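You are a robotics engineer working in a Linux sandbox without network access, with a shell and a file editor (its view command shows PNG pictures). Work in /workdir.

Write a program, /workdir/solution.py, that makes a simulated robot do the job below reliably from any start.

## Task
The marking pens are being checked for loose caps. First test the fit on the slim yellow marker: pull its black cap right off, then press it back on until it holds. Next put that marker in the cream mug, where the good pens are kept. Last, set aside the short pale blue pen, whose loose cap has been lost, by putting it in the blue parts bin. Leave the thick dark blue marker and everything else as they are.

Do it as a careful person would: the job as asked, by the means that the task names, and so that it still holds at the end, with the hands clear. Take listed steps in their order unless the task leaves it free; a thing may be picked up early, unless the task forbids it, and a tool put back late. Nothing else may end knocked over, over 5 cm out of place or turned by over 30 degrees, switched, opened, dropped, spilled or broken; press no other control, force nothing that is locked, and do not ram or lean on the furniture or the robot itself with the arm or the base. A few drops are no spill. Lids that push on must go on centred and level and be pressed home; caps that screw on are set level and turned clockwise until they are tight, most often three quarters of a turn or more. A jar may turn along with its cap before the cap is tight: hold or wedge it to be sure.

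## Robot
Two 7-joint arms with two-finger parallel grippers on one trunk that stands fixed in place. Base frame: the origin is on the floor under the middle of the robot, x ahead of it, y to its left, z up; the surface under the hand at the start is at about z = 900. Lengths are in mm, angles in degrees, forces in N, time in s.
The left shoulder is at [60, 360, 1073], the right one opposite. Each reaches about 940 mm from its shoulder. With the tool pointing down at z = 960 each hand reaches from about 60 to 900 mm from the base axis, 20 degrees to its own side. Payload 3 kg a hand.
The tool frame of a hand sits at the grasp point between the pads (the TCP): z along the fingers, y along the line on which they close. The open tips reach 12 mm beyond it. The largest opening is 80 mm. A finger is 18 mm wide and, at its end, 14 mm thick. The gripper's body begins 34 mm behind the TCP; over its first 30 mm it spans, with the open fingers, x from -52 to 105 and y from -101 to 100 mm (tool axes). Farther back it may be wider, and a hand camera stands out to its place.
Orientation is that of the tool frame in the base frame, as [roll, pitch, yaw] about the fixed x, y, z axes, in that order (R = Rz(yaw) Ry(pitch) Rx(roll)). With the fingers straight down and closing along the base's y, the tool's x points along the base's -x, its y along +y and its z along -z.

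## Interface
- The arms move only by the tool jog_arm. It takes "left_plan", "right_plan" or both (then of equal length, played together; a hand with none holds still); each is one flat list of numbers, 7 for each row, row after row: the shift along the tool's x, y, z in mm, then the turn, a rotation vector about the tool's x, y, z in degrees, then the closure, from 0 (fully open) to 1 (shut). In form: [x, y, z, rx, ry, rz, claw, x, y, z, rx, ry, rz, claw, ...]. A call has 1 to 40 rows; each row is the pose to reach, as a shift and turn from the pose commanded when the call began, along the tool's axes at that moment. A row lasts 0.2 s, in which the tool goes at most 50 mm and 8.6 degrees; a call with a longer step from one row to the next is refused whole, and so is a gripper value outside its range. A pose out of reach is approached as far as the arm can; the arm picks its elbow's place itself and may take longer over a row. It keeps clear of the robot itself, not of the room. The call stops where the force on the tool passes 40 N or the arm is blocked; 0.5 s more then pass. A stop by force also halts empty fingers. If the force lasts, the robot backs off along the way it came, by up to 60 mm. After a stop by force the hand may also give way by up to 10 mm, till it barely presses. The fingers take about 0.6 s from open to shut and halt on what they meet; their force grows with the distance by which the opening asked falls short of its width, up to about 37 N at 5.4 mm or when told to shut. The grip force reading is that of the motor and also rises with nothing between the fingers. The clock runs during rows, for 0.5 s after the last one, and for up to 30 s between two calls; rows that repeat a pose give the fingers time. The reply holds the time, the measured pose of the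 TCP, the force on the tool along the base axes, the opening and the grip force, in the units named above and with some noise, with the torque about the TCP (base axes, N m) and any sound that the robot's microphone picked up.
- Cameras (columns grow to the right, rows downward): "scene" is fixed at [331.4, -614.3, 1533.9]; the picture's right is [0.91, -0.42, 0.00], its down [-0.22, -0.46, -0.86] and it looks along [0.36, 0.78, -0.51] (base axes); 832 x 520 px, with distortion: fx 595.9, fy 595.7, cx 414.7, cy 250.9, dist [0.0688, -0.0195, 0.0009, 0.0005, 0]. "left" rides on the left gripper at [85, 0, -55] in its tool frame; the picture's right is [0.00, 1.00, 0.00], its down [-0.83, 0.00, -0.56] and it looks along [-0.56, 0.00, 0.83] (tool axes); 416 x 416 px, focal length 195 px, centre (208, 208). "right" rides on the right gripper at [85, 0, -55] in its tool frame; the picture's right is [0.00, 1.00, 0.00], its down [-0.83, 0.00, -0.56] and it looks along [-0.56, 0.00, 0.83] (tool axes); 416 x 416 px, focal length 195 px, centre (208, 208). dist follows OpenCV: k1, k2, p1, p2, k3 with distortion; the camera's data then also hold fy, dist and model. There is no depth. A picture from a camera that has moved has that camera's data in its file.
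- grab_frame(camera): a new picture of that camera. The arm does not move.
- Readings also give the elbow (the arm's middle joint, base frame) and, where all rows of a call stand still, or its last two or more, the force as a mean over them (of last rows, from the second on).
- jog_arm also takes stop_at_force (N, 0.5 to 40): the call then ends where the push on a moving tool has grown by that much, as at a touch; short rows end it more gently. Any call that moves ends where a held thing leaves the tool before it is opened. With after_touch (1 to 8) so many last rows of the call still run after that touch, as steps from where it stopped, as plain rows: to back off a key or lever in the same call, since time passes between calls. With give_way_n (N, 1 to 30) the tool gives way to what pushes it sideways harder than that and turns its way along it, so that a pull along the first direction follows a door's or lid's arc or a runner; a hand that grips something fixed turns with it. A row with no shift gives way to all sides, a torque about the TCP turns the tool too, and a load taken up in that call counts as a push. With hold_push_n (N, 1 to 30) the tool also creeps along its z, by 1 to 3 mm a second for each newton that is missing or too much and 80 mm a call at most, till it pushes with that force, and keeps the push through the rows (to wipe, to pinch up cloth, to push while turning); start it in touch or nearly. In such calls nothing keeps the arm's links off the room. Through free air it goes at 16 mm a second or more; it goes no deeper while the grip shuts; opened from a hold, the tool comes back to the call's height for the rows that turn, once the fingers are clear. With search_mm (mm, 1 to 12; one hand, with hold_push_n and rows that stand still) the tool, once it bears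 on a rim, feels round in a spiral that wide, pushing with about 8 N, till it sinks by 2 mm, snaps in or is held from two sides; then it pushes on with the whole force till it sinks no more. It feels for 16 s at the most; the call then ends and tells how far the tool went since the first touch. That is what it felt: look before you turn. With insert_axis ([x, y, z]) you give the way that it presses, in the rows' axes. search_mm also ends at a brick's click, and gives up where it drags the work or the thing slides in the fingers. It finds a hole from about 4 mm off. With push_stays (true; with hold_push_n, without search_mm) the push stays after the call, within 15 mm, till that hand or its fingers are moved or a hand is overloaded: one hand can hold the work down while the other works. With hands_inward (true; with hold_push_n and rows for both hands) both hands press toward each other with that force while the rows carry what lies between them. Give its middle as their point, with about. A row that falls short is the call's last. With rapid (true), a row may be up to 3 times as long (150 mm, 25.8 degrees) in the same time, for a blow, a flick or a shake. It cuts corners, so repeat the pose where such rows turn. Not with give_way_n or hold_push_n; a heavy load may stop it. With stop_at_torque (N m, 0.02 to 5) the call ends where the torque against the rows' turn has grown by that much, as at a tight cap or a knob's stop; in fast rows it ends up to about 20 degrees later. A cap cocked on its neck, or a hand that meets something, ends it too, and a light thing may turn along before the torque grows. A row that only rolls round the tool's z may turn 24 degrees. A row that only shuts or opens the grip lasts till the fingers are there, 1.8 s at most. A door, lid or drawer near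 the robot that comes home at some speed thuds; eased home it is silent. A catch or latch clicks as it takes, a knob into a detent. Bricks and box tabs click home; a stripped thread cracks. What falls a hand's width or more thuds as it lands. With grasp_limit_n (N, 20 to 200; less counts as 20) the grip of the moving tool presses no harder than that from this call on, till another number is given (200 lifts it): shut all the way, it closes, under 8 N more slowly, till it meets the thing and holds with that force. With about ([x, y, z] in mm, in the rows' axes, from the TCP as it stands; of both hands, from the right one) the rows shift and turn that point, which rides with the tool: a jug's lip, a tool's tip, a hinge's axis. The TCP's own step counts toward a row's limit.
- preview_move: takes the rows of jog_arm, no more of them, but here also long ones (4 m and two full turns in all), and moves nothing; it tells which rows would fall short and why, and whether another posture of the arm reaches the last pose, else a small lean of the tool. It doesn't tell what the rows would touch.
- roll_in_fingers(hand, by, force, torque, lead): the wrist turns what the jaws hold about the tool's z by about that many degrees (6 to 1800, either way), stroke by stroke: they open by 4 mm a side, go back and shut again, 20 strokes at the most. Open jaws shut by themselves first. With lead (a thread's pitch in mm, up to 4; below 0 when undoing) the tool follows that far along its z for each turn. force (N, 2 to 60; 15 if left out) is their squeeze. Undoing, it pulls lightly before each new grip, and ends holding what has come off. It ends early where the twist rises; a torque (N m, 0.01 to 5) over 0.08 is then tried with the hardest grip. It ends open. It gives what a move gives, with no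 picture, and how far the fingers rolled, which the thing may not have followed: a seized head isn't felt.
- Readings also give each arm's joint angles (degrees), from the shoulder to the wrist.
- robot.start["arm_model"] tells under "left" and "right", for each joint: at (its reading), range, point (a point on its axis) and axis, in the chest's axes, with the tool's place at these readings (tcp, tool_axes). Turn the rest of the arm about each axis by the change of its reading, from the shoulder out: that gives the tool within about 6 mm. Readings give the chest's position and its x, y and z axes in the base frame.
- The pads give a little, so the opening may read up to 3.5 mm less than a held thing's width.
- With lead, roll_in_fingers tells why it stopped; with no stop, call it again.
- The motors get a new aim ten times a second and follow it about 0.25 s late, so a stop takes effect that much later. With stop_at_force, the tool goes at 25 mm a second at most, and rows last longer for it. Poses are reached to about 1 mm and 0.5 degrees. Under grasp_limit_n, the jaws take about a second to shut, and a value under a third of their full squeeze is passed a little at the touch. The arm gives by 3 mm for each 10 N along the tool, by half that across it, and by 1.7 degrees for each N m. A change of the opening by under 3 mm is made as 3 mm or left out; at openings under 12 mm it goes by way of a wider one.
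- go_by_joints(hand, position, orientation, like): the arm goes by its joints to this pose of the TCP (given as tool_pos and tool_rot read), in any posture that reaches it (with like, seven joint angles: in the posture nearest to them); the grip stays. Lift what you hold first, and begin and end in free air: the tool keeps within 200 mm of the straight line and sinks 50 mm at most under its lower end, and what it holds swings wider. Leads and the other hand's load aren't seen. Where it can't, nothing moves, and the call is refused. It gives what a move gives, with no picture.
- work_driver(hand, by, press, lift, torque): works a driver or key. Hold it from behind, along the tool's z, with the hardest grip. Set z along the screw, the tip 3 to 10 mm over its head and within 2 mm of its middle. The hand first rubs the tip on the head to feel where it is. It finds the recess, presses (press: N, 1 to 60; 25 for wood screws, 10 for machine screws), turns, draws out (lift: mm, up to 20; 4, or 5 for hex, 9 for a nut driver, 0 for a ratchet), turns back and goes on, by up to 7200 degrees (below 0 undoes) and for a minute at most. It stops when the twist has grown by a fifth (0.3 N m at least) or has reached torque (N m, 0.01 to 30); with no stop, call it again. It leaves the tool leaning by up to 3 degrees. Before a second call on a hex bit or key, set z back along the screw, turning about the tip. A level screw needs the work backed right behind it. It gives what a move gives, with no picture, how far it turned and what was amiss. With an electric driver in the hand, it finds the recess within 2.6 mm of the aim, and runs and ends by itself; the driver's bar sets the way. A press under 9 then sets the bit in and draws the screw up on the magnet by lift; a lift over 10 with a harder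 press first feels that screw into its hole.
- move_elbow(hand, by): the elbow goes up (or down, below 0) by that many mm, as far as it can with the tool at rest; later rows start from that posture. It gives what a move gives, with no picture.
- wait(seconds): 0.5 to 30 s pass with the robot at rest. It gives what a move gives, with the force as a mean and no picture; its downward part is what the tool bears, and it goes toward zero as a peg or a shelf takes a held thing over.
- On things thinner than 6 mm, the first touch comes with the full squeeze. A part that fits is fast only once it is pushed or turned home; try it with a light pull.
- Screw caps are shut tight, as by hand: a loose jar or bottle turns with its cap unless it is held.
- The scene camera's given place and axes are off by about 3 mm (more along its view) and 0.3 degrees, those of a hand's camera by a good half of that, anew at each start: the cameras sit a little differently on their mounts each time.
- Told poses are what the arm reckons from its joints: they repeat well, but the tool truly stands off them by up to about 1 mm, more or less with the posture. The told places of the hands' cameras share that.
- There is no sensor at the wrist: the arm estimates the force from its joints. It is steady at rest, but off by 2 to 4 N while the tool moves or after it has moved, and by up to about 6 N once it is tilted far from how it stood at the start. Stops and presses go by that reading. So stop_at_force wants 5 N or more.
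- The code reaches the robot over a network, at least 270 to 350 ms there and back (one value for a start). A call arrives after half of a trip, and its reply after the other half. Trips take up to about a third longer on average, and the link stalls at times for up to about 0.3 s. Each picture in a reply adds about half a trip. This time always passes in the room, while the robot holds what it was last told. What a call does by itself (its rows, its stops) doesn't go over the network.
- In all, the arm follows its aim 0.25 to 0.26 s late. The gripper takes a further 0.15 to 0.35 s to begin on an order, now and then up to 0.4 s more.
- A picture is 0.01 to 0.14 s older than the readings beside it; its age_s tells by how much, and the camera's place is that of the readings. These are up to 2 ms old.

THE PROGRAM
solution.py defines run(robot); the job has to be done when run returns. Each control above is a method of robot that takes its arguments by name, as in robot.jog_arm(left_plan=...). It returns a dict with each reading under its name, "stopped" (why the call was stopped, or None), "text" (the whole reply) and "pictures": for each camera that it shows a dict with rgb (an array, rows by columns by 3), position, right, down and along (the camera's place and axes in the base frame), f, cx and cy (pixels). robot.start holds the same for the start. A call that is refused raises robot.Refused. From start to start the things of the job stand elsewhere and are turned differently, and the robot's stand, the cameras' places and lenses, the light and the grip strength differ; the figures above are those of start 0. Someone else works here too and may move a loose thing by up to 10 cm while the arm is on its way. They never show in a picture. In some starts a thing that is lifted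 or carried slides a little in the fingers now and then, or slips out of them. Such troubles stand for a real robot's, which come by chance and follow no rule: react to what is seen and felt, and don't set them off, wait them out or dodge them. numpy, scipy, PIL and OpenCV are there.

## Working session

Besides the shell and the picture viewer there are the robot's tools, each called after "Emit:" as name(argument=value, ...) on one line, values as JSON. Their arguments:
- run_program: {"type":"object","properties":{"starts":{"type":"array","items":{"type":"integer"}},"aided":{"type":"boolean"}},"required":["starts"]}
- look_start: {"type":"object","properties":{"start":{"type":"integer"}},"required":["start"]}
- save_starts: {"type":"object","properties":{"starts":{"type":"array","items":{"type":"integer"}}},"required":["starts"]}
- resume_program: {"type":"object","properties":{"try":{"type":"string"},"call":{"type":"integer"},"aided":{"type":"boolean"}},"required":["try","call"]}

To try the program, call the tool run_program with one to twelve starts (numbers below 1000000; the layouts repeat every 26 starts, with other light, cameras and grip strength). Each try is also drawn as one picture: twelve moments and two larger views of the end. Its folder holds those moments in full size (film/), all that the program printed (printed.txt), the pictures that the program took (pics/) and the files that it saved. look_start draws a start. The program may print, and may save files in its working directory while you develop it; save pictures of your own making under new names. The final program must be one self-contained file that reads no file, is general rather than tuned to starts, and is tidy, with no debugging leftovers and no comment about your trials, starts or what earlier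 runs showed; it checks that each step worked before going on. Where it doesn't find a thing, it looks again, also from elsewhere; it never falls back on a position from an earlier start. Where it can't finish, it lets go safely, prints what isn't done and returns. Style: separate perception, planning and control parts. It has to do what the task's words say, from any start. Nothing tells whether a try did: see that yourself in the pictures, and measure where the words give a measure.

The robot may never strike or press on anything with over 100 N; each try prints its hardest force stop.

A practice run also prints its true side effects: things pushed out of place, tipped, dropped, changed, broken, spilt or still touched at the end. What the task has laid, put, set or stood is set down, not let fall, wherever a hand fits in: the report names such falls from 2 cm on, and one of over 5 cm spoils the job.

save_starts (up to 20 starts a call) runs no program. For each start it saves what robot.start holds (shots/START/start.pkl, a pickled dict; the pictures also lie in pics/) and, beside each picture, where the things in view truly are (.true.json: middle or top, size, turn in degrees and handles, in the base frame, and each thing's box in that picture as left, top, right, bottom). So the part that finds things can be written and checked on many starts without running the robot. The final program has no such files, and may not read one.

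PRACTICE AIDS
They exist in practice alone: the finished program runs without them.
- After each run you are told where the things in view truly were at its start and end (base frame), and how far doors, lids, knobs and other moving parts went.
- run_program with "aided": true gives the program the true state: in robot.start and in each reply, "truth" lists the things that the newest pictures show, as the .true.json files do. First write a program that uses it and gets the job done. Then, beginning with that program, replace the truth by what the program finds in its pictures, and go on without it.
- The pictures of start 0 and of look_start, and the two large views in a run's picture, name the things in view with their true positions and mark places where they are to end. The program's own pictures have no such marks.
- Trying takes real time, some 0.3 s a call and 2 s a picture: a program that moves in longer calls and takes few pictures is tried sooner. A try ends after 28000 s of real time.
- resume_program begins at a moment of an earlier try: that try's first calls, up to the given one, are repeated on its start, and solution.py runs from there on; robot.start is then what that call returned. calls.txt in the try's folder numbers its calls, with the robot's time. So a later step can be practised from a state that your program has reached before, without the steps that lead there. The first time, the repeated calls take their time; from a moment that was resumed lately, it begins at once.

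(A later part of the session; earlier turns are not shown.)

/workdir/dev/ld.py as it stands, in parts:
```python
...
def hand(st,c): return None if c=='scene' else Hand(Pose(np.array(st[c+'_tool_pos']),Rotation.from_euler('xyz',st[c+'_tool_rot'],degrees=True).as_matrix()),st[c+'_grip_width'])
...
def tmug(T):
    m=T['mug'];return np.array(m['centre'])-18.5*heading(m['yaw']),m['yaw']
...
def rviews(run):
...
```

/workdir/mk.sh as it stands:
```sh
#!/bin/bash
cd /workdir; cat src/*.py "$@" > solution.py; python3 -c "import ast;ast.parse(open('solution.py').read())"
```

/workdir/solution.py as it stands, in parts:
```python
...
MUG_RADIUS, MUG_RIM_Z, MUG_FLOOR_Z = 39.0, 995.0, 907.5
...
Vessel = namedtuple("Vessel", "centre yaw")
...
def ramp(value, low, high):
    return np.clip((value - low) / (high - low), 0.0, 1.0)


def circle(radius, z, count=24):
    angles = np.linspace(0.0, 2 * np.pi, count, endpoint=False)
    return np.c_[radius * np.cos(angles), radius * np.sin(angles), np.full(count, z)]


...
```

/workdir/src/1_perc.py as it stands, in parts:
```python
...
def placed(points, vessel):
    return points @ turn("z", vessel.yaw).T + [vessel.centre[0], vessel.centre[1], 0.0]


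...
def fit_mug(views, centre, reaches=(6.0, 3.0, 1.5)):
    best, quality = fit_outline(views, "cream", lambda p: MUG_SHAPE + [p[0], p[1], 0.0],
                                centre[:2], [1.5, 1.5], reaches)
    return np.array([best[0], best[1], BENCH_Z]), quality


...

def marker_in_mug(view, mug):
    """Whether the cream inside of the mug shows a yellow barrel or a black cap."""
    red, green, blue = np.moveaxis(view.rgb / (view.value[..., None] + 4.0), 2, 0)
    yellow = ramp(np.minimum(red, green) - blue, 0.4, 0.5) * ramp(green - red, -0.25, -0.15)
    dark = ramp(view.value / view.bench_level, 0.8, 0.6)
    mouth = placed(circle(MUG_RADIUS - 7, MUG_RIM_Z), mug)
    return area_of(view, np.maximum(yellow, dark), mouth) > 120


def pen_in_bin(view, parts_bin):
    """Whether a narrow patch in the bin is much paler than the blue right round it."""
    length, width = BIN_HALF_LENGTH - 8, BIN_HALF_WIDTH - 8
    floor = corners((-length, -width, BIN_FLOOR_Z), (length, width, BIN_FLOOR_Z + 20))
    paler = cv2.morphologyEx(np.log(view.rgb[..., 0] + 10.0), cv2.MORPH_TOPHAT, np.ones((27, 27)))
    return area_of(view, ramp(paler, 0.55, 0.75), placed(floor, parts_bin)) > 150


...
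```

View /workdir/dev/z.png

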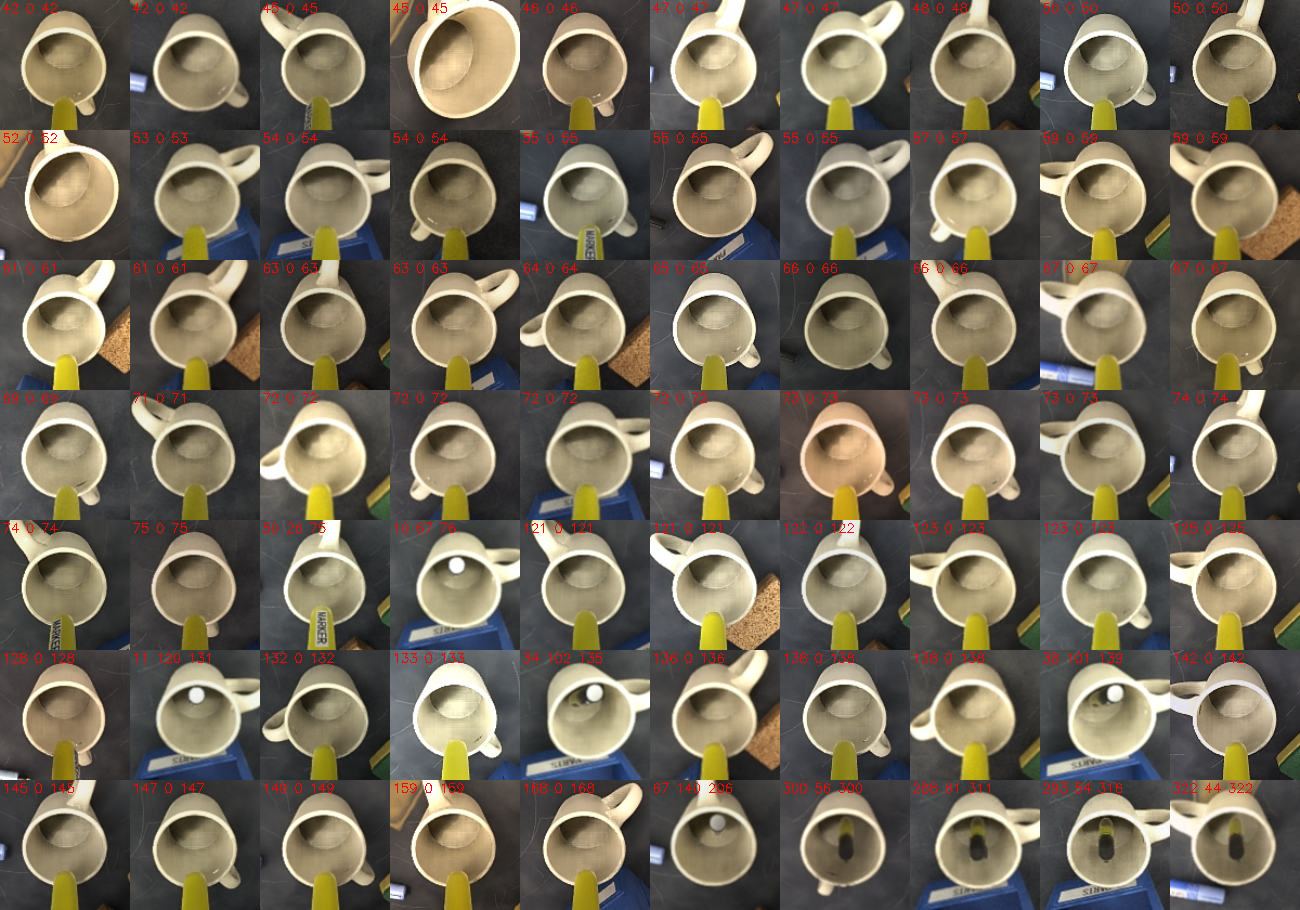

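```bash
cd /workdir && python3 - <<'E'
p='src/1_perc.py';s=open(p).read()
a=s.index('def marker_in_mug');b=s.index('def pen_in_bin')
s=s[:a]+'''def marker_in_mug(view, mug):
    """Whether the cream inside of the mug shows a yellow barrel or a cap, black or grey with glare."""
    red, green, blue = np.moveaxis(view.rgb / (view.value[..., None] + 4.0), 2, 0)
    tint = np.minimum(red, green) - blue
    yellow = ramp(tint, 0.4, 0.5) * ramp(green - red, -0.25, -0.15)
    dark = ramp(view.value / view.bench_level, 0.8, 0.6)
    grey = ramp(tint, 0.115, 0.075) * ramp((view.rgb / view.gains).max(axis=2), 245, 225)
    mouth = placed(circle(MUG_RADIUS - 7, MUG_RIM_Z), mug)
    return area_of(view, np.max([yellow, dark, grey], axis=0), mouth) > 120


'''+s[b:]
open(p,'w').write(s)
E
cat > dev/t66.py <<'E'
exec(open('/workdir/dev/ld.py').read())
import os
f=area_of;last=[]
def area_of(*a):
    r=f(*a);last.append(round(r));return r
for run in sorted(r for r in os.listdir('runs') if r.startswith('056')):
    last.clear()
    for v in rviews(run):
        if 'left' not in v.name: continue
        c=tmug(v.T)[0]*[1,1,0]+[0,0,900];P=v.hand.pose
        if np.linalg.norm(P.position[:2]-c[:2])>100 or abs(P.position[2]-1125)>3 or 9<v.hand.opening<22 or P.rotation[2,2]>-.99: continue
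        marker_in_mug(v,Vessel(fit_mug([v],c)[0],0))
    print(run,last)
E
python3 dev/t66.py; ./mk.sh; awk 'length>110' solution.py; python3 -m pyflakes solution.py; wc -l solution.py; md5sum solution.py; grep -n "development\|EXTRA\|truth\|open(" solution.py
```

```text
056_start109 [12, 6, 0, 52, 455, 516, 783, 444]
056_start145 [17, 20, 6, 24, 469, 507, 792, 468]
056_start151 [23, 17, 5, 24, 357, 468, 705, 376]
056_start152 [29, 16, 2, 35, 466, 594, 825, 472]
056_start154 [7, 14, 1, 34, 393, 414, 655, 369]
056_start156 [0, 0, 1, 7, 100, 144, 372, 136, 155, 368]
056_start163 [26, 30, 10, 27, 539, 618, 697, 536]
056_start606 [29, 20, 43, 39, 447, 533, 718, 478]
056_start624 [0, 0, 0, 4, 395, 435, 615, 388]
056_start672 [21, 21, 3, 24, 438, 535, 794, 458]
056_start717 [16, 14, 3, 32, 402, 467, 774, 416]
056_start738 [0, 11, 4, 34, 416, 404, 451, 386]
1729 solution.py
c815ac121e857b5b83a0c16052fd0f79  solution.py
python3.13: No module named pyflakes
```

Emit:
run_program(starts=[164,165,166,167,168,169,170,171,172,173,174,175], aided=false)

```text
start 164: the program ran to its end; ended at 258 s after 107 calls; force stops 0; side effects: flux pen was let fall 4 cm into its place; picture: runs/057_start164/film.png
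truly, at the start (base frame, mm): bullet marker middle [660.0, -32.0, 908.0], turned -90.0 degrees; mug middle [585.0, 372.0, 947.0], turned 153.0 degrees; flux pen middle [582.0, -179.0, 910.0], turned -67.0 degrees; parts bin middle [892.0, 54.0, 962.0], turned 91.0 degrees; kitchen scale tare button middle [714.0, -285.0, 919.0], slid to -0.0 (shut 0.0, open 2.0); bullet marker cap middle [692.0, -17.0, 908.0], turned -134.0 degrees; kitchen scale middle [800.0, -230.0, 909.0], turned -90.0 degrees; aluminium block middle [660.0, -390.0, 915.0], turned -90.0 degrees; paint marker middle [567.0, 199.0, 912.0], turned -91.0 degrees; paint marker cap middle [605.0, 223.0, 912.0], turned -136.0 degrees
truly, at the end (base frame, mm): bullet marker middle [604.0, 364.0, 951.0], turned 136.0 degrees; mug middle [585.0, 372.0, 947.0], turned 153.0 degrees; flux pen middle [818.0, 81.0, 914.0], turned -135.0 degrees; parts bin middle [892.0, 54.0, 962.0], turned 91.0 degrees; bullet marker cap middle [604.0, 364.0, 986.0], turned 136.0 degrees; paint marker middle [567.0, 199.0, 912.0], turned -91.0 degrees; paint marker cap middle [605.0, 223.0, 912.0], turned -136.0 degrees
truly, parts that move: kitchen scale tare button slides from 0 (shut) to 2 (open) mm: -0 at the start, -0 to -0 on the way, -0 at the end; spray bottle trigger turns from 0 (shut) to 20 (open) degrees: -0 at the start, -0 to -0 on the way, -0 at the end; desk fan vanes turns from 0 (shut) to 180 (open) degrees: 0 at the start, 0 to 0 on the way, 0 at the end; desk fan speed dial turns from 0 (shut) to 120 (open) degrees: 0 at the start, 0 to 0 on the way, 0 at the end
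Setback: a move was stopped (stopped in row 4 (right hand): the held thing left the tool; the commanded pose is now the measured one).
The job is done.

start 165: the program ran to its end; ended at 361 s after 179 calls; force stops 0; side effects: none; picture: runs/057_start165/film.png
truly, at the start (base frame, mm): bullet marker middle [660.0, -32.0, 908.0], turned -90.0 degrees; mug middle [617.0, 81.0, 947.0], turned -15.0 degrees; flux pen middle [582.0, -179.0, 910.0], turned -67.0 degrees; parts bin middle [885.0, 10.0, 962.0], turned -111.0 degrees; paint marker middle [567.0, 199.0, 912.0], turned -91.0 degrees; aluminium block middle [660.0, -390.0, 915.0], turned -90.0 degrees; kitchen scale tare button middle [714.0, -285.0, 919.0], slid to -0.0 (shut 0.0, open 2.0); paint marker cap middle [605.0, 223.0, 912.0], turned -136.0 degrees; kitchen scale middle [800.0, -230.0, 909.0], turned -90.0 degrees
truly, at the end (base frame, mm): mug middle [617.0, 81.0, 947.0], turned -15.0 degrees; flux pen middle [862.0, 53.0, 914.0], turned -59.0 degrees; parts bin middle [885.0, 10.0, 962.0], turned -111.0 degrees; bullet marker cap middle [599.0, 89.0, 986.0], turned -170.0 degrees; paint marker middle [567.0, 199.0, 912.0], turned -91.0 degrees; paint marker cap middle [605.0, 223.0, 912.0], turned -136.0 degrees
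truly, parts that move: kitchen scale tare button slides from 0 (shut) to 2 (open) mm: -0 at the start, -0 to -0 on the way, -0 at the end; spray bottle trigger turns from 0 (shut) to 20 (open) degrees: -0 at the start, -0 to -0 on the way, -0 at the end
Setback: the yellow marker has slipped out of the left hand.
The job is done.

start 166: the program ran to its end; ended at 192 s after 83 calls; force stops 0; side effects: flux pen was let fall 3 cm into its place; picture: runs/057_start166/film.png
truly, at the start (base frame, mm): bullet marker middle [660.0, 68.0, 908.0], turned -90.0 degrees; mug middle [560.0, 174.0, 947.0], turned -19.0 degrees; flux pen middle [582.0, -79.0, 910.0], turned -67.0 degrees; parts bin middle [900.0, 120.0, 962.0], turned -90.0 degrees; paint marker middle [567.0, 299.0, 912.0], turned -91.0 degrees; paint marker cap middle [605.0, 323.0, 912.0], turned -136.0 degrees
truly, at the end (base frame, mm): bullet marker middle [543.0, 182.0, 951.0], turned 139.0 degrees; mug middle [560.0, 174.0, 947.0], turned -19.0 degrees; flux pen middle [859.0, 103.0, 914.0], turned 22.0 degrees; parts bin middle [900.0, 120.0, 962.0], turned -90.0 degrees; bullet marker cap middle [543.0, 182.0, 986.0], turned 139.0 degrees; paint marker middle [567.0, 299.0, 912.0], turned -91.0 degrees; paint marker cap middle [605.0, 323.0, 912.0], turned -136.0 degrees
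truly, parts that move: kitchen scale tare button slides from 0 (shut) to 2 (open) mm: -0 at the start, -0 to -0 on the way, -0 at the end; spray bottle trigger turns from 0 (shut) to 20 (open) degrees: -0 at the start, -0 to -0 on the way, -0 at the end
The job is done.

start 167: the program ran to its end; ended at 178 s after 79 calls; force stops 0; side effects: none; picture: runs/057_start167/film.png
truly, at the start (base frame, mm): bullet marker middle [610.0, -32.0, 908.0], turned -90.0 degrees; mug middle [605.0, 339.0, 947.0], turned 129.0 degrees; flux pen middle [532.0, -179.0, 910.0], turned -67.0 degrees; parts bin middle [832.0, 18.0, 962.0], turned -180.0 degrees; kitchen scale tare button middle [664.0, -285.0, 919.0], slid to -0.0 (shut 0.0, open 2.0); paint marker middle [517.0, 199.0, 912.0], turned -91.0 degrees; paint marker cap middle [555.0, 223.0, 912.0], turned -136.0 degrees; aluminium block middle [610.0, -390.0, 915.0], turned -90.0 degrees; kitchen scale middle [750.0, -230.0, 909.0], turned -90.0 degrees; bullet marker cap middle [642.0, -17.0, 908.0], turned -134.0 degrees
truly, at the end (base frame, mm): bullet marker middle [619.0, 326.0, 951.0], turned 135.0 degrees; mug middle [605.0, 339.0, 947.0], turned 129.0 degrees; flux pen middle [845.0, 74.0, 914.0], turned 79.0 degrees; parts bin middle [832.0, 18.0, 962.0], turned -180.0 degrees; bullet marker cap middle [619.0, 326.0, 986.0], turned 135.0 degrees; paint marker cap middle [555.0, 223.0, 912.0], turned -136.0 degrees; paint marker middle [517.0, 199.0, 912.0], turned -91.0 degrees; spray bottle trigger middle [883.0, 410.0, 1125.0], turned to -0.0 degrees (shut 0.0, open 20.0); guide rail middle [580.0, 550.0, 907.0], turned -90.0 degrees; sponge middle [750.0, 380.0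, 916.0]; desk fan vanes middle [787.0, 614.0, 1165.0], turned to 0.0 degrees (shut 0.0, open 180.0)
truly, parts that move: kitchen scale tare button slides from 0 (shut) to 2 (open) mm: -0 at the start, -0 to -0 on the way, -0 at the end; spray bottle trigger turns from 0 (shut) to 20 (open) degrees: -0 at the start, -0 to -0 on the way, -0 at the end; desk fan vanes turns from 0 (shut) to 180 (open) degrees: 0 at the start, 0 to 0 on the way, 0 at the end; desk fan speed dial turns from 0 (shut) to 120 (open) degrees: 0 at the start, 0 to 0 on the way, 0 at the end
The job is done.

start 168: the program ran to its end; ended at 176 s after 81 calls; force stops 0; side effects: none; picture: runs/057_start168/film.png
truly, at the start (base frame, mm): bullet marker middle [660.0, 18.0, 908.0], turned -90.0 degrees; mug middle [666.0, 389.0, 947.0], turned 4.0 degrees; flux pen middle [582.0, -129.0, 910.0], turned -67.0 degrees; parts bin middle [887.0, 47.0, 962.0], turned -74.0 degrees; paint marker cap middle [605.0, 273.0, 912.0], turned -136.0 degrees; paint marker middle [567.0, 249.0, 912.0], turned -91.0 degrees; bullet marker cap middle [692.0, 33.0, 908.0], turned -134.0 degrees; kitchen scale tare button middle [714.0, -235.0, 919.0], slid to -0.0 (shut 0.0, open 2.0); spray bottle trigger middle [933.0, 460.0, 1125.0], turned to -0.0 degrees (shut 0.0, open 20.0); sanding block middle [830.0, 270.0, 915.0], turned -85.0 degrees; aluminium block middle [660.0, -340.0, 915.0], turned -90.0 degrees
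truly, at the end (base frame, mm): mug middle [666.0, 389.0, 947.0], turned 4.0 degrees; flux pen middle [806.0, 71.0, 914.0], turned -68.0 degrees; parts bin middle [887.0, 47.0, 962.0], turned -74.0 degrees; bullet marker cap middle [649.0, 389.0, 986.0], turned 135.0 degrees; paint marker middle [567.0, 249.0, 912.0], turned -91.0 degrees; paint marker cap middle [605.0, 273.0, 912.0], turned -136.0 degrees
truly, parts that move: kitchen scale tare button slides from 0 (shut) to 2 (open) mm: -0 at the start, -0 to -0 on the way, -0 at the end; spray bottle trigger turns from 0 (shut) to 20 (open) degrees: -0 at the start, -0 to -0 on the way, -0 at the end; desk fan vanes turns from 0 (shut) to 180 (open) degrees: 0 at the start, 0 to 0 on the way, 0 at the end; desk fan speed dial turns from 0 (shut) to 120 (open) degrees: 0 at the start, 0 to 0 on the way, 0 at the end
The job is done.

start 169: the program ran to its end; ended at 304 s after 129 calls; force stops 0; side effects: flux pen was let fall 3 cm into its place; picture: runs/057_start169/film.png
truly, at the start (base frame, mm): bullet marker middle [660.0, 18.0, 908.0], turned -90.0 degrees; mug middle [716.0, 273.0, 947.0], turned -168.0 degrees; flux pen middle [582.0, -129.0, 910.0], turned -67.0 degrees; parts bin middle [932.0, 61.0, 962.0], turned -169.0 degrees; paint marker cap middle [605.0, 273.0, 912.0], turned -136.0 degrees; paint marker middle [567.0, 249.0, 912.0], turned -91.0 degrees; kitchen scale tare button middle [714.0, -235.0, 919.0], slid to -0.0 (shut 0.0, open 2.0); aluminium block middle [660.0, -340.0, 915.0], turned -90.0 degrees; spray bottle trigger middle [933.0, 460.0, 1125.0], turned to -0.0 degrees (shut 0.0, open 20.0); kitchen scale middle [800.0, -180.0,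 909.0], turned -90.0 degrees; sponge middle [800.0, 430.0, 916.0]; sanding block middle [830.0, 270.0, 915.0], turned -85.0 degrees; desk fan vanes middle [837.0, 664.0, 1165.0], turned to 0.0 degrees (shut 0.0, open 180.0); bullet marker cap middle [692.0, 33.0, 908.0], turned -134.0 degrees
truly, at the end (base frame, mm): mug middle [716.0, 273.0, 947.0], turned -168.0 degrees; flux pen middle [890.0, 112.0, 914.0], turned 47.0 degrees; parts bin middle [932.0, 61.0, 962.0], turned -169.0 degrees; paint marker middle [567.0, 249.0, 912.0], turned -91.0 degrees; paint marker cap middle [605.0, 273.0, 912.0], turned -136.0 degrees; bullet marker cap middle [733.0, 278.0, 986.0], turned 135.0 degrees
truly, parts that move: kitchen scale tare button slides from 0 (shut) to 2 (open) mm: -0 at the start, -0 to -0 on the way, -0 at the end; spray bottle trigger turns from 0 (shut) to 20 (open) degrees: -0 at the start, -0 to -0 on the way, -0 at the end; desk fan vanes turns from 0 (shut) to 180 (open) degrees: 0 at the start, 0 to 0 on the way, 0 at the end; desk fan speed dial turns from 0 (shut) to 120 (open) degrees: 0 at the start, 0 to 0 on the way, 0 at the end
Setback: a move was stopped (stopped in row 3 (left hand): the held thing left the tool; the commanded pose is now the measured one).
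Setback: a move was stopped (stopped in row 4 (right hand): the held thing left the tool; the commanded pose is now the measured one).
The job is done.

start 170: the program ran to its end; ended at 173 s after 80 calls; force stops 0; side effects: none; picture: runs/057_start170/film.png
truly, at the start (base frame, mm): bullet marker middle [660.0, 18.0, 908.0], turned -90.0 degrees; mug middle [510.0, 92.0, 947.0], turned -66.0 degrees; flux pen middle [582.0, -129.0, 910.0], turned -67.0 degrees; parts bin middle [900.0, 70.0, 962.0], turned -90.0 degrees; kitchen scale tare button middle [714.0, -235.0, 919.0], slid to -0.0 (shut 0.0, open 2.0); paint marker cap middle [605.0, 273.0, 912.0], turned -136.0 degrees; aluminium block middle [660.0, -340.0, 915.0], turned -90.0 degrees; paint marker middle [567.0, 249.0, 912.0], turned -91.0 degrees; kitchen scale middle [800.0, -180.0, 909.0], turned -90.0 degrees; spray bottle trigger middle [933.0, 460.0, 1125.0], turned to -0.0 degrees (shut 0.0, open 20.0); bullet marker cap middle [692.0, 33.0, 908.0], turned -134.0 degrees; sanding block middle [830.0, 270.0, 915.0], turned -85.0 degrees; sponge middle [800.0, 430.0, 916.0]
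truly, at the end (base frame, mm): bullet marker middle [503.0, 111.0, 951.0], turned 135.0 degrees; mug middle [510.0, 92.0, 947.0], turned -66.0 degrees; flux pen middle [859.0, 85.0, 914.0], turned -67.0 degrees; parts bin middle [900.0, 70.0, 962.0], turned -90.0 degrees; bullet marker cap middle [503.0, 111.0, 986.0], turned 134.0 degrees; paint marker middle [567.0, 249.0, 912.0], turned -91.0 degrees; paint marker cap middle [605.0, 273.0, 912.0], turned -136.0 degrees
truly, parts that move: kitchen scale tare button slides from 0 (shut) to 2 (open) mm: -0 at the start, -0 to -0 on the way, -0 at the end; spray bottle trigger turns from 0 (shut) to 20 (open) degrees: -0 at the start, -0 to -0 on the way, -0 at the end
The job is done.

start 171: the program ran to its end; ended at 284 s after 128 calls; force stops 0; side effects: flux pen was let fall 3 cm into its place; picture: runs/057_start171/film.png
truly, at the start (base frame, mm): bullet marker middle [710.0, 18.0, 908.0], turned -90.0 degrees; mug middle [694.0, 387.0, 947.0], turned 116.0 degrees; flux pen middle [632.0, -129.0, 910.0], turned -67.0 degrees; parts bin middle [937.0, 70.0, 962.0], turned 75.0 degrees; paint marker middle [617.0, 249.0, 912.0], turned -91.0 degrees
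truly, at the end (base frame, mm): mug middle [694.0, 387.0, 947.0], turned 116.0 degrees; flux pen middle [876.0, 76.0, 914.0], turned -108.0 degrees; parts bin middle [937.0, 70.0, 962.0], turned 75.0 degrees; bullet marker cap middle [703.0, 371.0, 986.0], turned 135.0 degrees; paint marker middle [617.0, 249.0, 912.0], turned -91.0 degrees; paint marker cap middle [655.0, 273.0, 912.0], turned -136.0 degrees
truly, parts that move: spray bottle trigger turns from 0 (shut) to 20 (open) degrees: -0 at the start, -0 to -0 on the way, -0 at the end; desk fan vanes turns from 0 (shut) to 180 (open) degrees: 0 at the start, 0 to 0 on the way, 0 at the end; desk fan speed dial turns from 0 (shut) to 120 (open) degrees: 0 at the start, 0 to 0 on the way, 0 at the end; kitchen scale tare button slides from 0 (shut) to 2 (open) mm: -0 at the start, -0 to -0 on the way, -0 at the end
Setback: a move was stopped (stopped in row 10 (left hand): the held thing left the tool; the commanded pose is now the measured one).
The job is done.

start 172: the program ran to its end; ended at 192 s after 90 calls; force stops 0; side effects: none; picture: runs/057_start172/film.png
truly, at the start (base frame, mm): bullet marker middle [660.0, 68.0, 908.0], turned -90.0 degrees; mug middle [628.0, 203.0, 947.0], turned -1.0 degrees; flux pen middle [582.0, -79.0, 910.0], turned -67.0 degrees; parts bin middle [869.0, 143.0, 962.0], turned -75.0 degrees; paint marker middle [567.0, 299.0, 912.0], turned -91.0 degrees; paint marker cap middle [605.0, 323.0, 912.0], turned -136.0 degrees; kitchen scale tare button middle [714.0, -185.0, 919.0], slid to -0.0 (shut 0.0, open 2.0); aluminium block middle [660.0, -290.0, 915.0], turned -90.0 degrees
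truly, at the end (base frame, mm): bullet marker middle [608.0, 207.0, 951.0], turned 134.0 degrees; mug middle [628.0, 203.0, 947.0], turned -1.0 degrees; flux pen middle [910.0, 161.0, 914.0], turned -46.0 degrees; parts bin middle [869.0, 143.0, 962.0], turned -75.0 degrees; bullet marker cap middle [608.0, 207.0, 986.0], turned 134.0 degrees; paint marker middle [567.0, 299.0, 912.0], turned -91.0 degrees; paint marker cap middle [605.0, 323.0, 912.0], turned -136.0 degrees
truly, parts that move: kitchen scale tare button slides from 0 (shut) to 2 (open) mm: -0 at the start, -0 to -0 on the way, -0 at the end; spray bottle trigger turns from 0 (shut) to 20 (open) degrees: -0 at the start, -0 to -0 on the way, -0 at the end
The job is done.

start 173: the program ran to its end; ended at 417 s after 210 calls; force stops 0; side effects: none; picture: runs/057_start173/film.png
truly, at the start (base frame, mm): bullet marker middle [610.0, -32.0, 908.0], turned -90.0 degrees; mug middle [482.0, 322.0, 947.0], turned -159.0 degrees; flux pen middle [532.0, -179.0, 910.0], turned -67.0 degrees; parts bin middle [818.0, 19.0, 962.0], turned -120.0 degrees; spray bottle trigger middle [883.0, 410.0, 1125.0], turned to -0.0 degrees (shut 0.0, open 20.0); paint marker cap middle [555.0, 223.0, 912.0], turned -136.0 degrees; paint marker middle [517.0, 199.0, 912.0], turned -91.0 degrees
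truly, at the end (base frame, mm): bullet marker middle [504.0, 327.0, 951.0], turned -66.0 degrees; mug middle [482.0, 322.0, 947.0], turned -159.0 degrees; flux pen middle [832.0, -15.0, 914.0], turned -124.0 degrees; parts bin middle [818.0, 19.0, 962.0], turned -120.0 degrees; bullet marker cap middle [504.0, 327.0, 986.0], turned -64.0 degrees; paint marker cap middle [555.0, 223.0, 912.0], turned -136.0 degrees; paint marker middle [517.0, 199.0, 912.0], turned -91.0 degrees; sponge middle [750.0, 380.0, 916.0]
truly, parts that move: spray bottle trigger turns from 0 (shut) to 20 (open) degrees: -0 at the start, -0 to -0 on the way, -0 at the end; desk fan vanes turns from 0 (shut) to 180 (open) degrees: 0 at the start, 0 to 0 on the way, 0 at the end; desk fan speed dial turns from 0 (shut) to 120 (open) degrees: 0 at the start, 0 to 0 on the way, 0 at the end; kitchen scale tare button slides from 0 (shut) to 2 (open) mm: -0 at the start, -0 to -0 on the way, -0 at the end
Setback: a move was stopped (stopped in row 14 (right hand): the held thing left the tool; the commanded pose is now the measured one).
Setback: a move was stopped (stopped in row 6 (left hand): the held thing left the tool; the commanded pose is now the measured one).
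Setback: a move was stopped (stopped in row 4 (right hand): the held thing left the tool; the commanded pose is now the measured one).
The job is done.

start 174: the program ran to its end; ended at 179 s after 81 calls; force stops 0; side effects: none; picture: runs/057_start174/film.png
truly, at the start (base frame, mm): bullet marker middle [610.0, 68.0, 908.0], turned -90.0 degrees; mug middle [663.0, 282.0, 947.0], turned -121.0 degrees; flux pen middle [532.0, -79.0, 910.0], turned -67.0 degrees; parts bin middle [850.0, 120.0, 962.0], turned -90.0 degrees; paint marker cap middle [555.0, 323.0, 912.0], turned -136.0 degrees; paint marker middle [517.0, 299.0, 912.0], turned -91.0 degrees; kitchen scale tare button middle [664.0, -185.0, 919.0], slid to -0.0 (shut 0.0, open 2.0); spray bottle trigger middle [883.0, 510.0, 1125.0], turned to -0.0 degrees (shut 0.0, open 20.0); sanding block middle [780.0, 320.0, 915.0], turned -85.0 degrees; aluminium block middle [610.0, -290.0, 915.0], turned -90.0 degrees; bullet marker cap middle [642.0, 83.0, 908.0], turned -134.0 degrees
truly, at the end (base frame, mm): bullet marker middle [671.0, 302.0, 951.0], turned 135.0 degrees; mug middle [663.0, 282.0, 947.0], turned -121.0 degrees; flux pen middle [875.0, 150.0, 914.0], turned 106.0 degrees; parts bin middle [850.0, 120.0, 962.0], turned -90.0 degrees; bullet marker cap middle [671.0, 302.0, 986.0], turned 135.0 degrees; paint marker middle [517.0, 299.0, 912.0], turned -91.0 degrees; paint marker cap middle [555.0, 323.0, 912.0], turned -136.0 degrees; aluminium block middle [610.0, -290.0, 915.0], turned -90.0 degrees
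truly, parts that move: kitchen scale tare button slides from 0 (shut) to 2 (open) mm: -0 at the start, -0 to -0 on the way, -0 at the end; spray bottle trigger turns from 0 (shut) to 20 (open) degrees: -0 at the start, -0 to -0 on the way, -0 at the end; desk fan vanes turns from 0 (shut) to 180 (open) degrees: 0 at the start, 0 to 0 on the way, 0 at the end; desk fan speed dial turns from 0 (shut) to 120 (open) degrees: 0 at the start, 0 to 0 on the way, 0 at the end
The job is done.

start 175: the program ran to its end; ended at 182 s after 80 calls; force stops 0; side effects: none; picture: runs/057_start175/film.png
truly, at the start (base frame, mm): bullet marker middle [660.0, -32.0, 908.0], turned -90.0 degrees; mug middle [566.0, 82.0, 947.0], turned -152.0 degrees; flux pen middle [582.0, -179.0, 910.0], turned -67.0 degrees; parts bin middle [867.0, 46.0, 962.0], turned -106.0 degrees; paint marker cap middle [605.0, 223.0, 912.0], turned -136.0 degrees; paint marker middle [567.0, 199.0, 912.0], turned -91.0 degrees; spray bottle trigger middle [933.0, 410.0, 1125.0], turned to -0.0 degrees (shut 0.0, open 20.0); sanding block middle [830.0, 220.0, 915.0], turned -85.0 degrees; bullet marker cap middle [692.0, -17.0, 908.0], turned -134.0 degrees; sponge middle [800.0, 380.0, 916.0]
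truly, at the end (base frame, mm): mug middle [566.0, 82.0, 947.0], turned -152.0 degrees; flux pen middle [783.0, 60.0, 914.0], turned 154.0 degrees; parts bin middle [867.0, 46.0, 962.0], turned -106.0 degrees; bullet marker cap middle [585.0, 92.0, 986.0], turned 130.0 degrees; paint marker middle [567.0, 199.0, 912.0], turned -91.0 degrees; paint marker cap middle [605.0, 223.0, 912.0], turned -136.0 degrees
truly, parts that move: spray bottle trigger turns from 0 (shut) to 20 (open) degrees: -0 at the start, -0 to -0 on the way, -0 at the end; kitchen scale tare button slides from 0 (shut) to 2 (open) mm: -0 at the start, -0 to -0 on the way, -0 at the end
The job is done.
```

```bash
cd /workdir && python3 - <<'E'
import numpy as np
# start: mug(x,y,yaw), cap(x,y,z), bin(x,y,yaw), pen(x,y,z)
D={164:((585,372,153),(604,364,986),(892,54,91),(818,81,914)),165:((617,81,-15),(599,89,986),(885,10,-111),(862,53,914)),
166:((560,174,-19),(543,182,986),(900,120,-90),(859,103,914)),167:((605,339,129),(619,326,986),(832,18,-180),(845,74,914)),
168:((666,389,4),(649,389,986),(887,47,-74),(806,71,914)),169:((716,273,-168),(733,278,986),(932,61,-169),(890,112,914)),
170:((510,92,-66),(503,111,986),(900,70,-90),(859,85,914)),171:((694,387,116),(703,371,986),(937,70,75),(876,76,914)),
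172:((628,203,-1),(608,207,986),(869,143,-75),(910,161,914)),173:((482,322,-159),(504,327,986),(818,19,-120),(832,-15,914)),
174:((663,282,-121),(671,302,986),(850,120,-90),(875,150,914)),175:((566,82,-152),(585,92,986),(867,46,-106),(783,60,914))}
h=lambda a:np.array([np.cos(np.radians(a)),np.sin(np.radians(a))])
for k,(m,c,b,p) in D.items():
    mc=np.array(m[:2])-18.5*h(m[2]);d=np.array(p[:2])-b[:2]
    print(k,'cap off mug axis %.0f (inner r 35)'%np.linalg.norm(c[:2]-mc),'pen in bin: along %.0f/117 across %.0f/75'%(d@h(b[2]+90),d@h(b[2])))
E
md5sum solution.py runs/057_start175/solution.py
```

```text
164 cap off mug axis 3 (inner r 35) pen in bin: along 74/117 across 28/75
165 cap off mug axis 3 (inner r 35) pen in bin: along -37/117 across -32/75
166 cap off mug axis 2 (inner r 35) pen in bin: along -41/117 across 17/75
167 cap off mug axis 3 (inner r 35) pen in bin: along -56/117 across -13/75
168 cap off mug axis 2 (inner r 35) pen in bin: along -71/117 across -45/75
169 cap off mug axis 2 (inner r 35) pen in bin: along -58/117 across 31/75
170 cap off mug axis 2 (inner r 35) pen in bin: along -41/117 across -15/75
171 cap off mug axis 1 (inner r 35) pen in bin: along 60/117 across -10/75
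172 cap off mug axis 4 (inner r 35) pen in bin: along 44/117 across -7/75
173 cap off mug axis 5 (inner r 35) pen in bin: along 29/117 across 22/75
174 cap off mug axis 4 (inner r 35) pen in bin: along 25/117 across -30/75
175 cap off mug axis 3 (inner r 35) pen in bin: along -85/117 across 10/75
c815ac121e857b5b83a0c16052fd0f79  solution.py
c815ac121e857b5b83a0c16052fd0f79  runs/057_start175/solution.py
```

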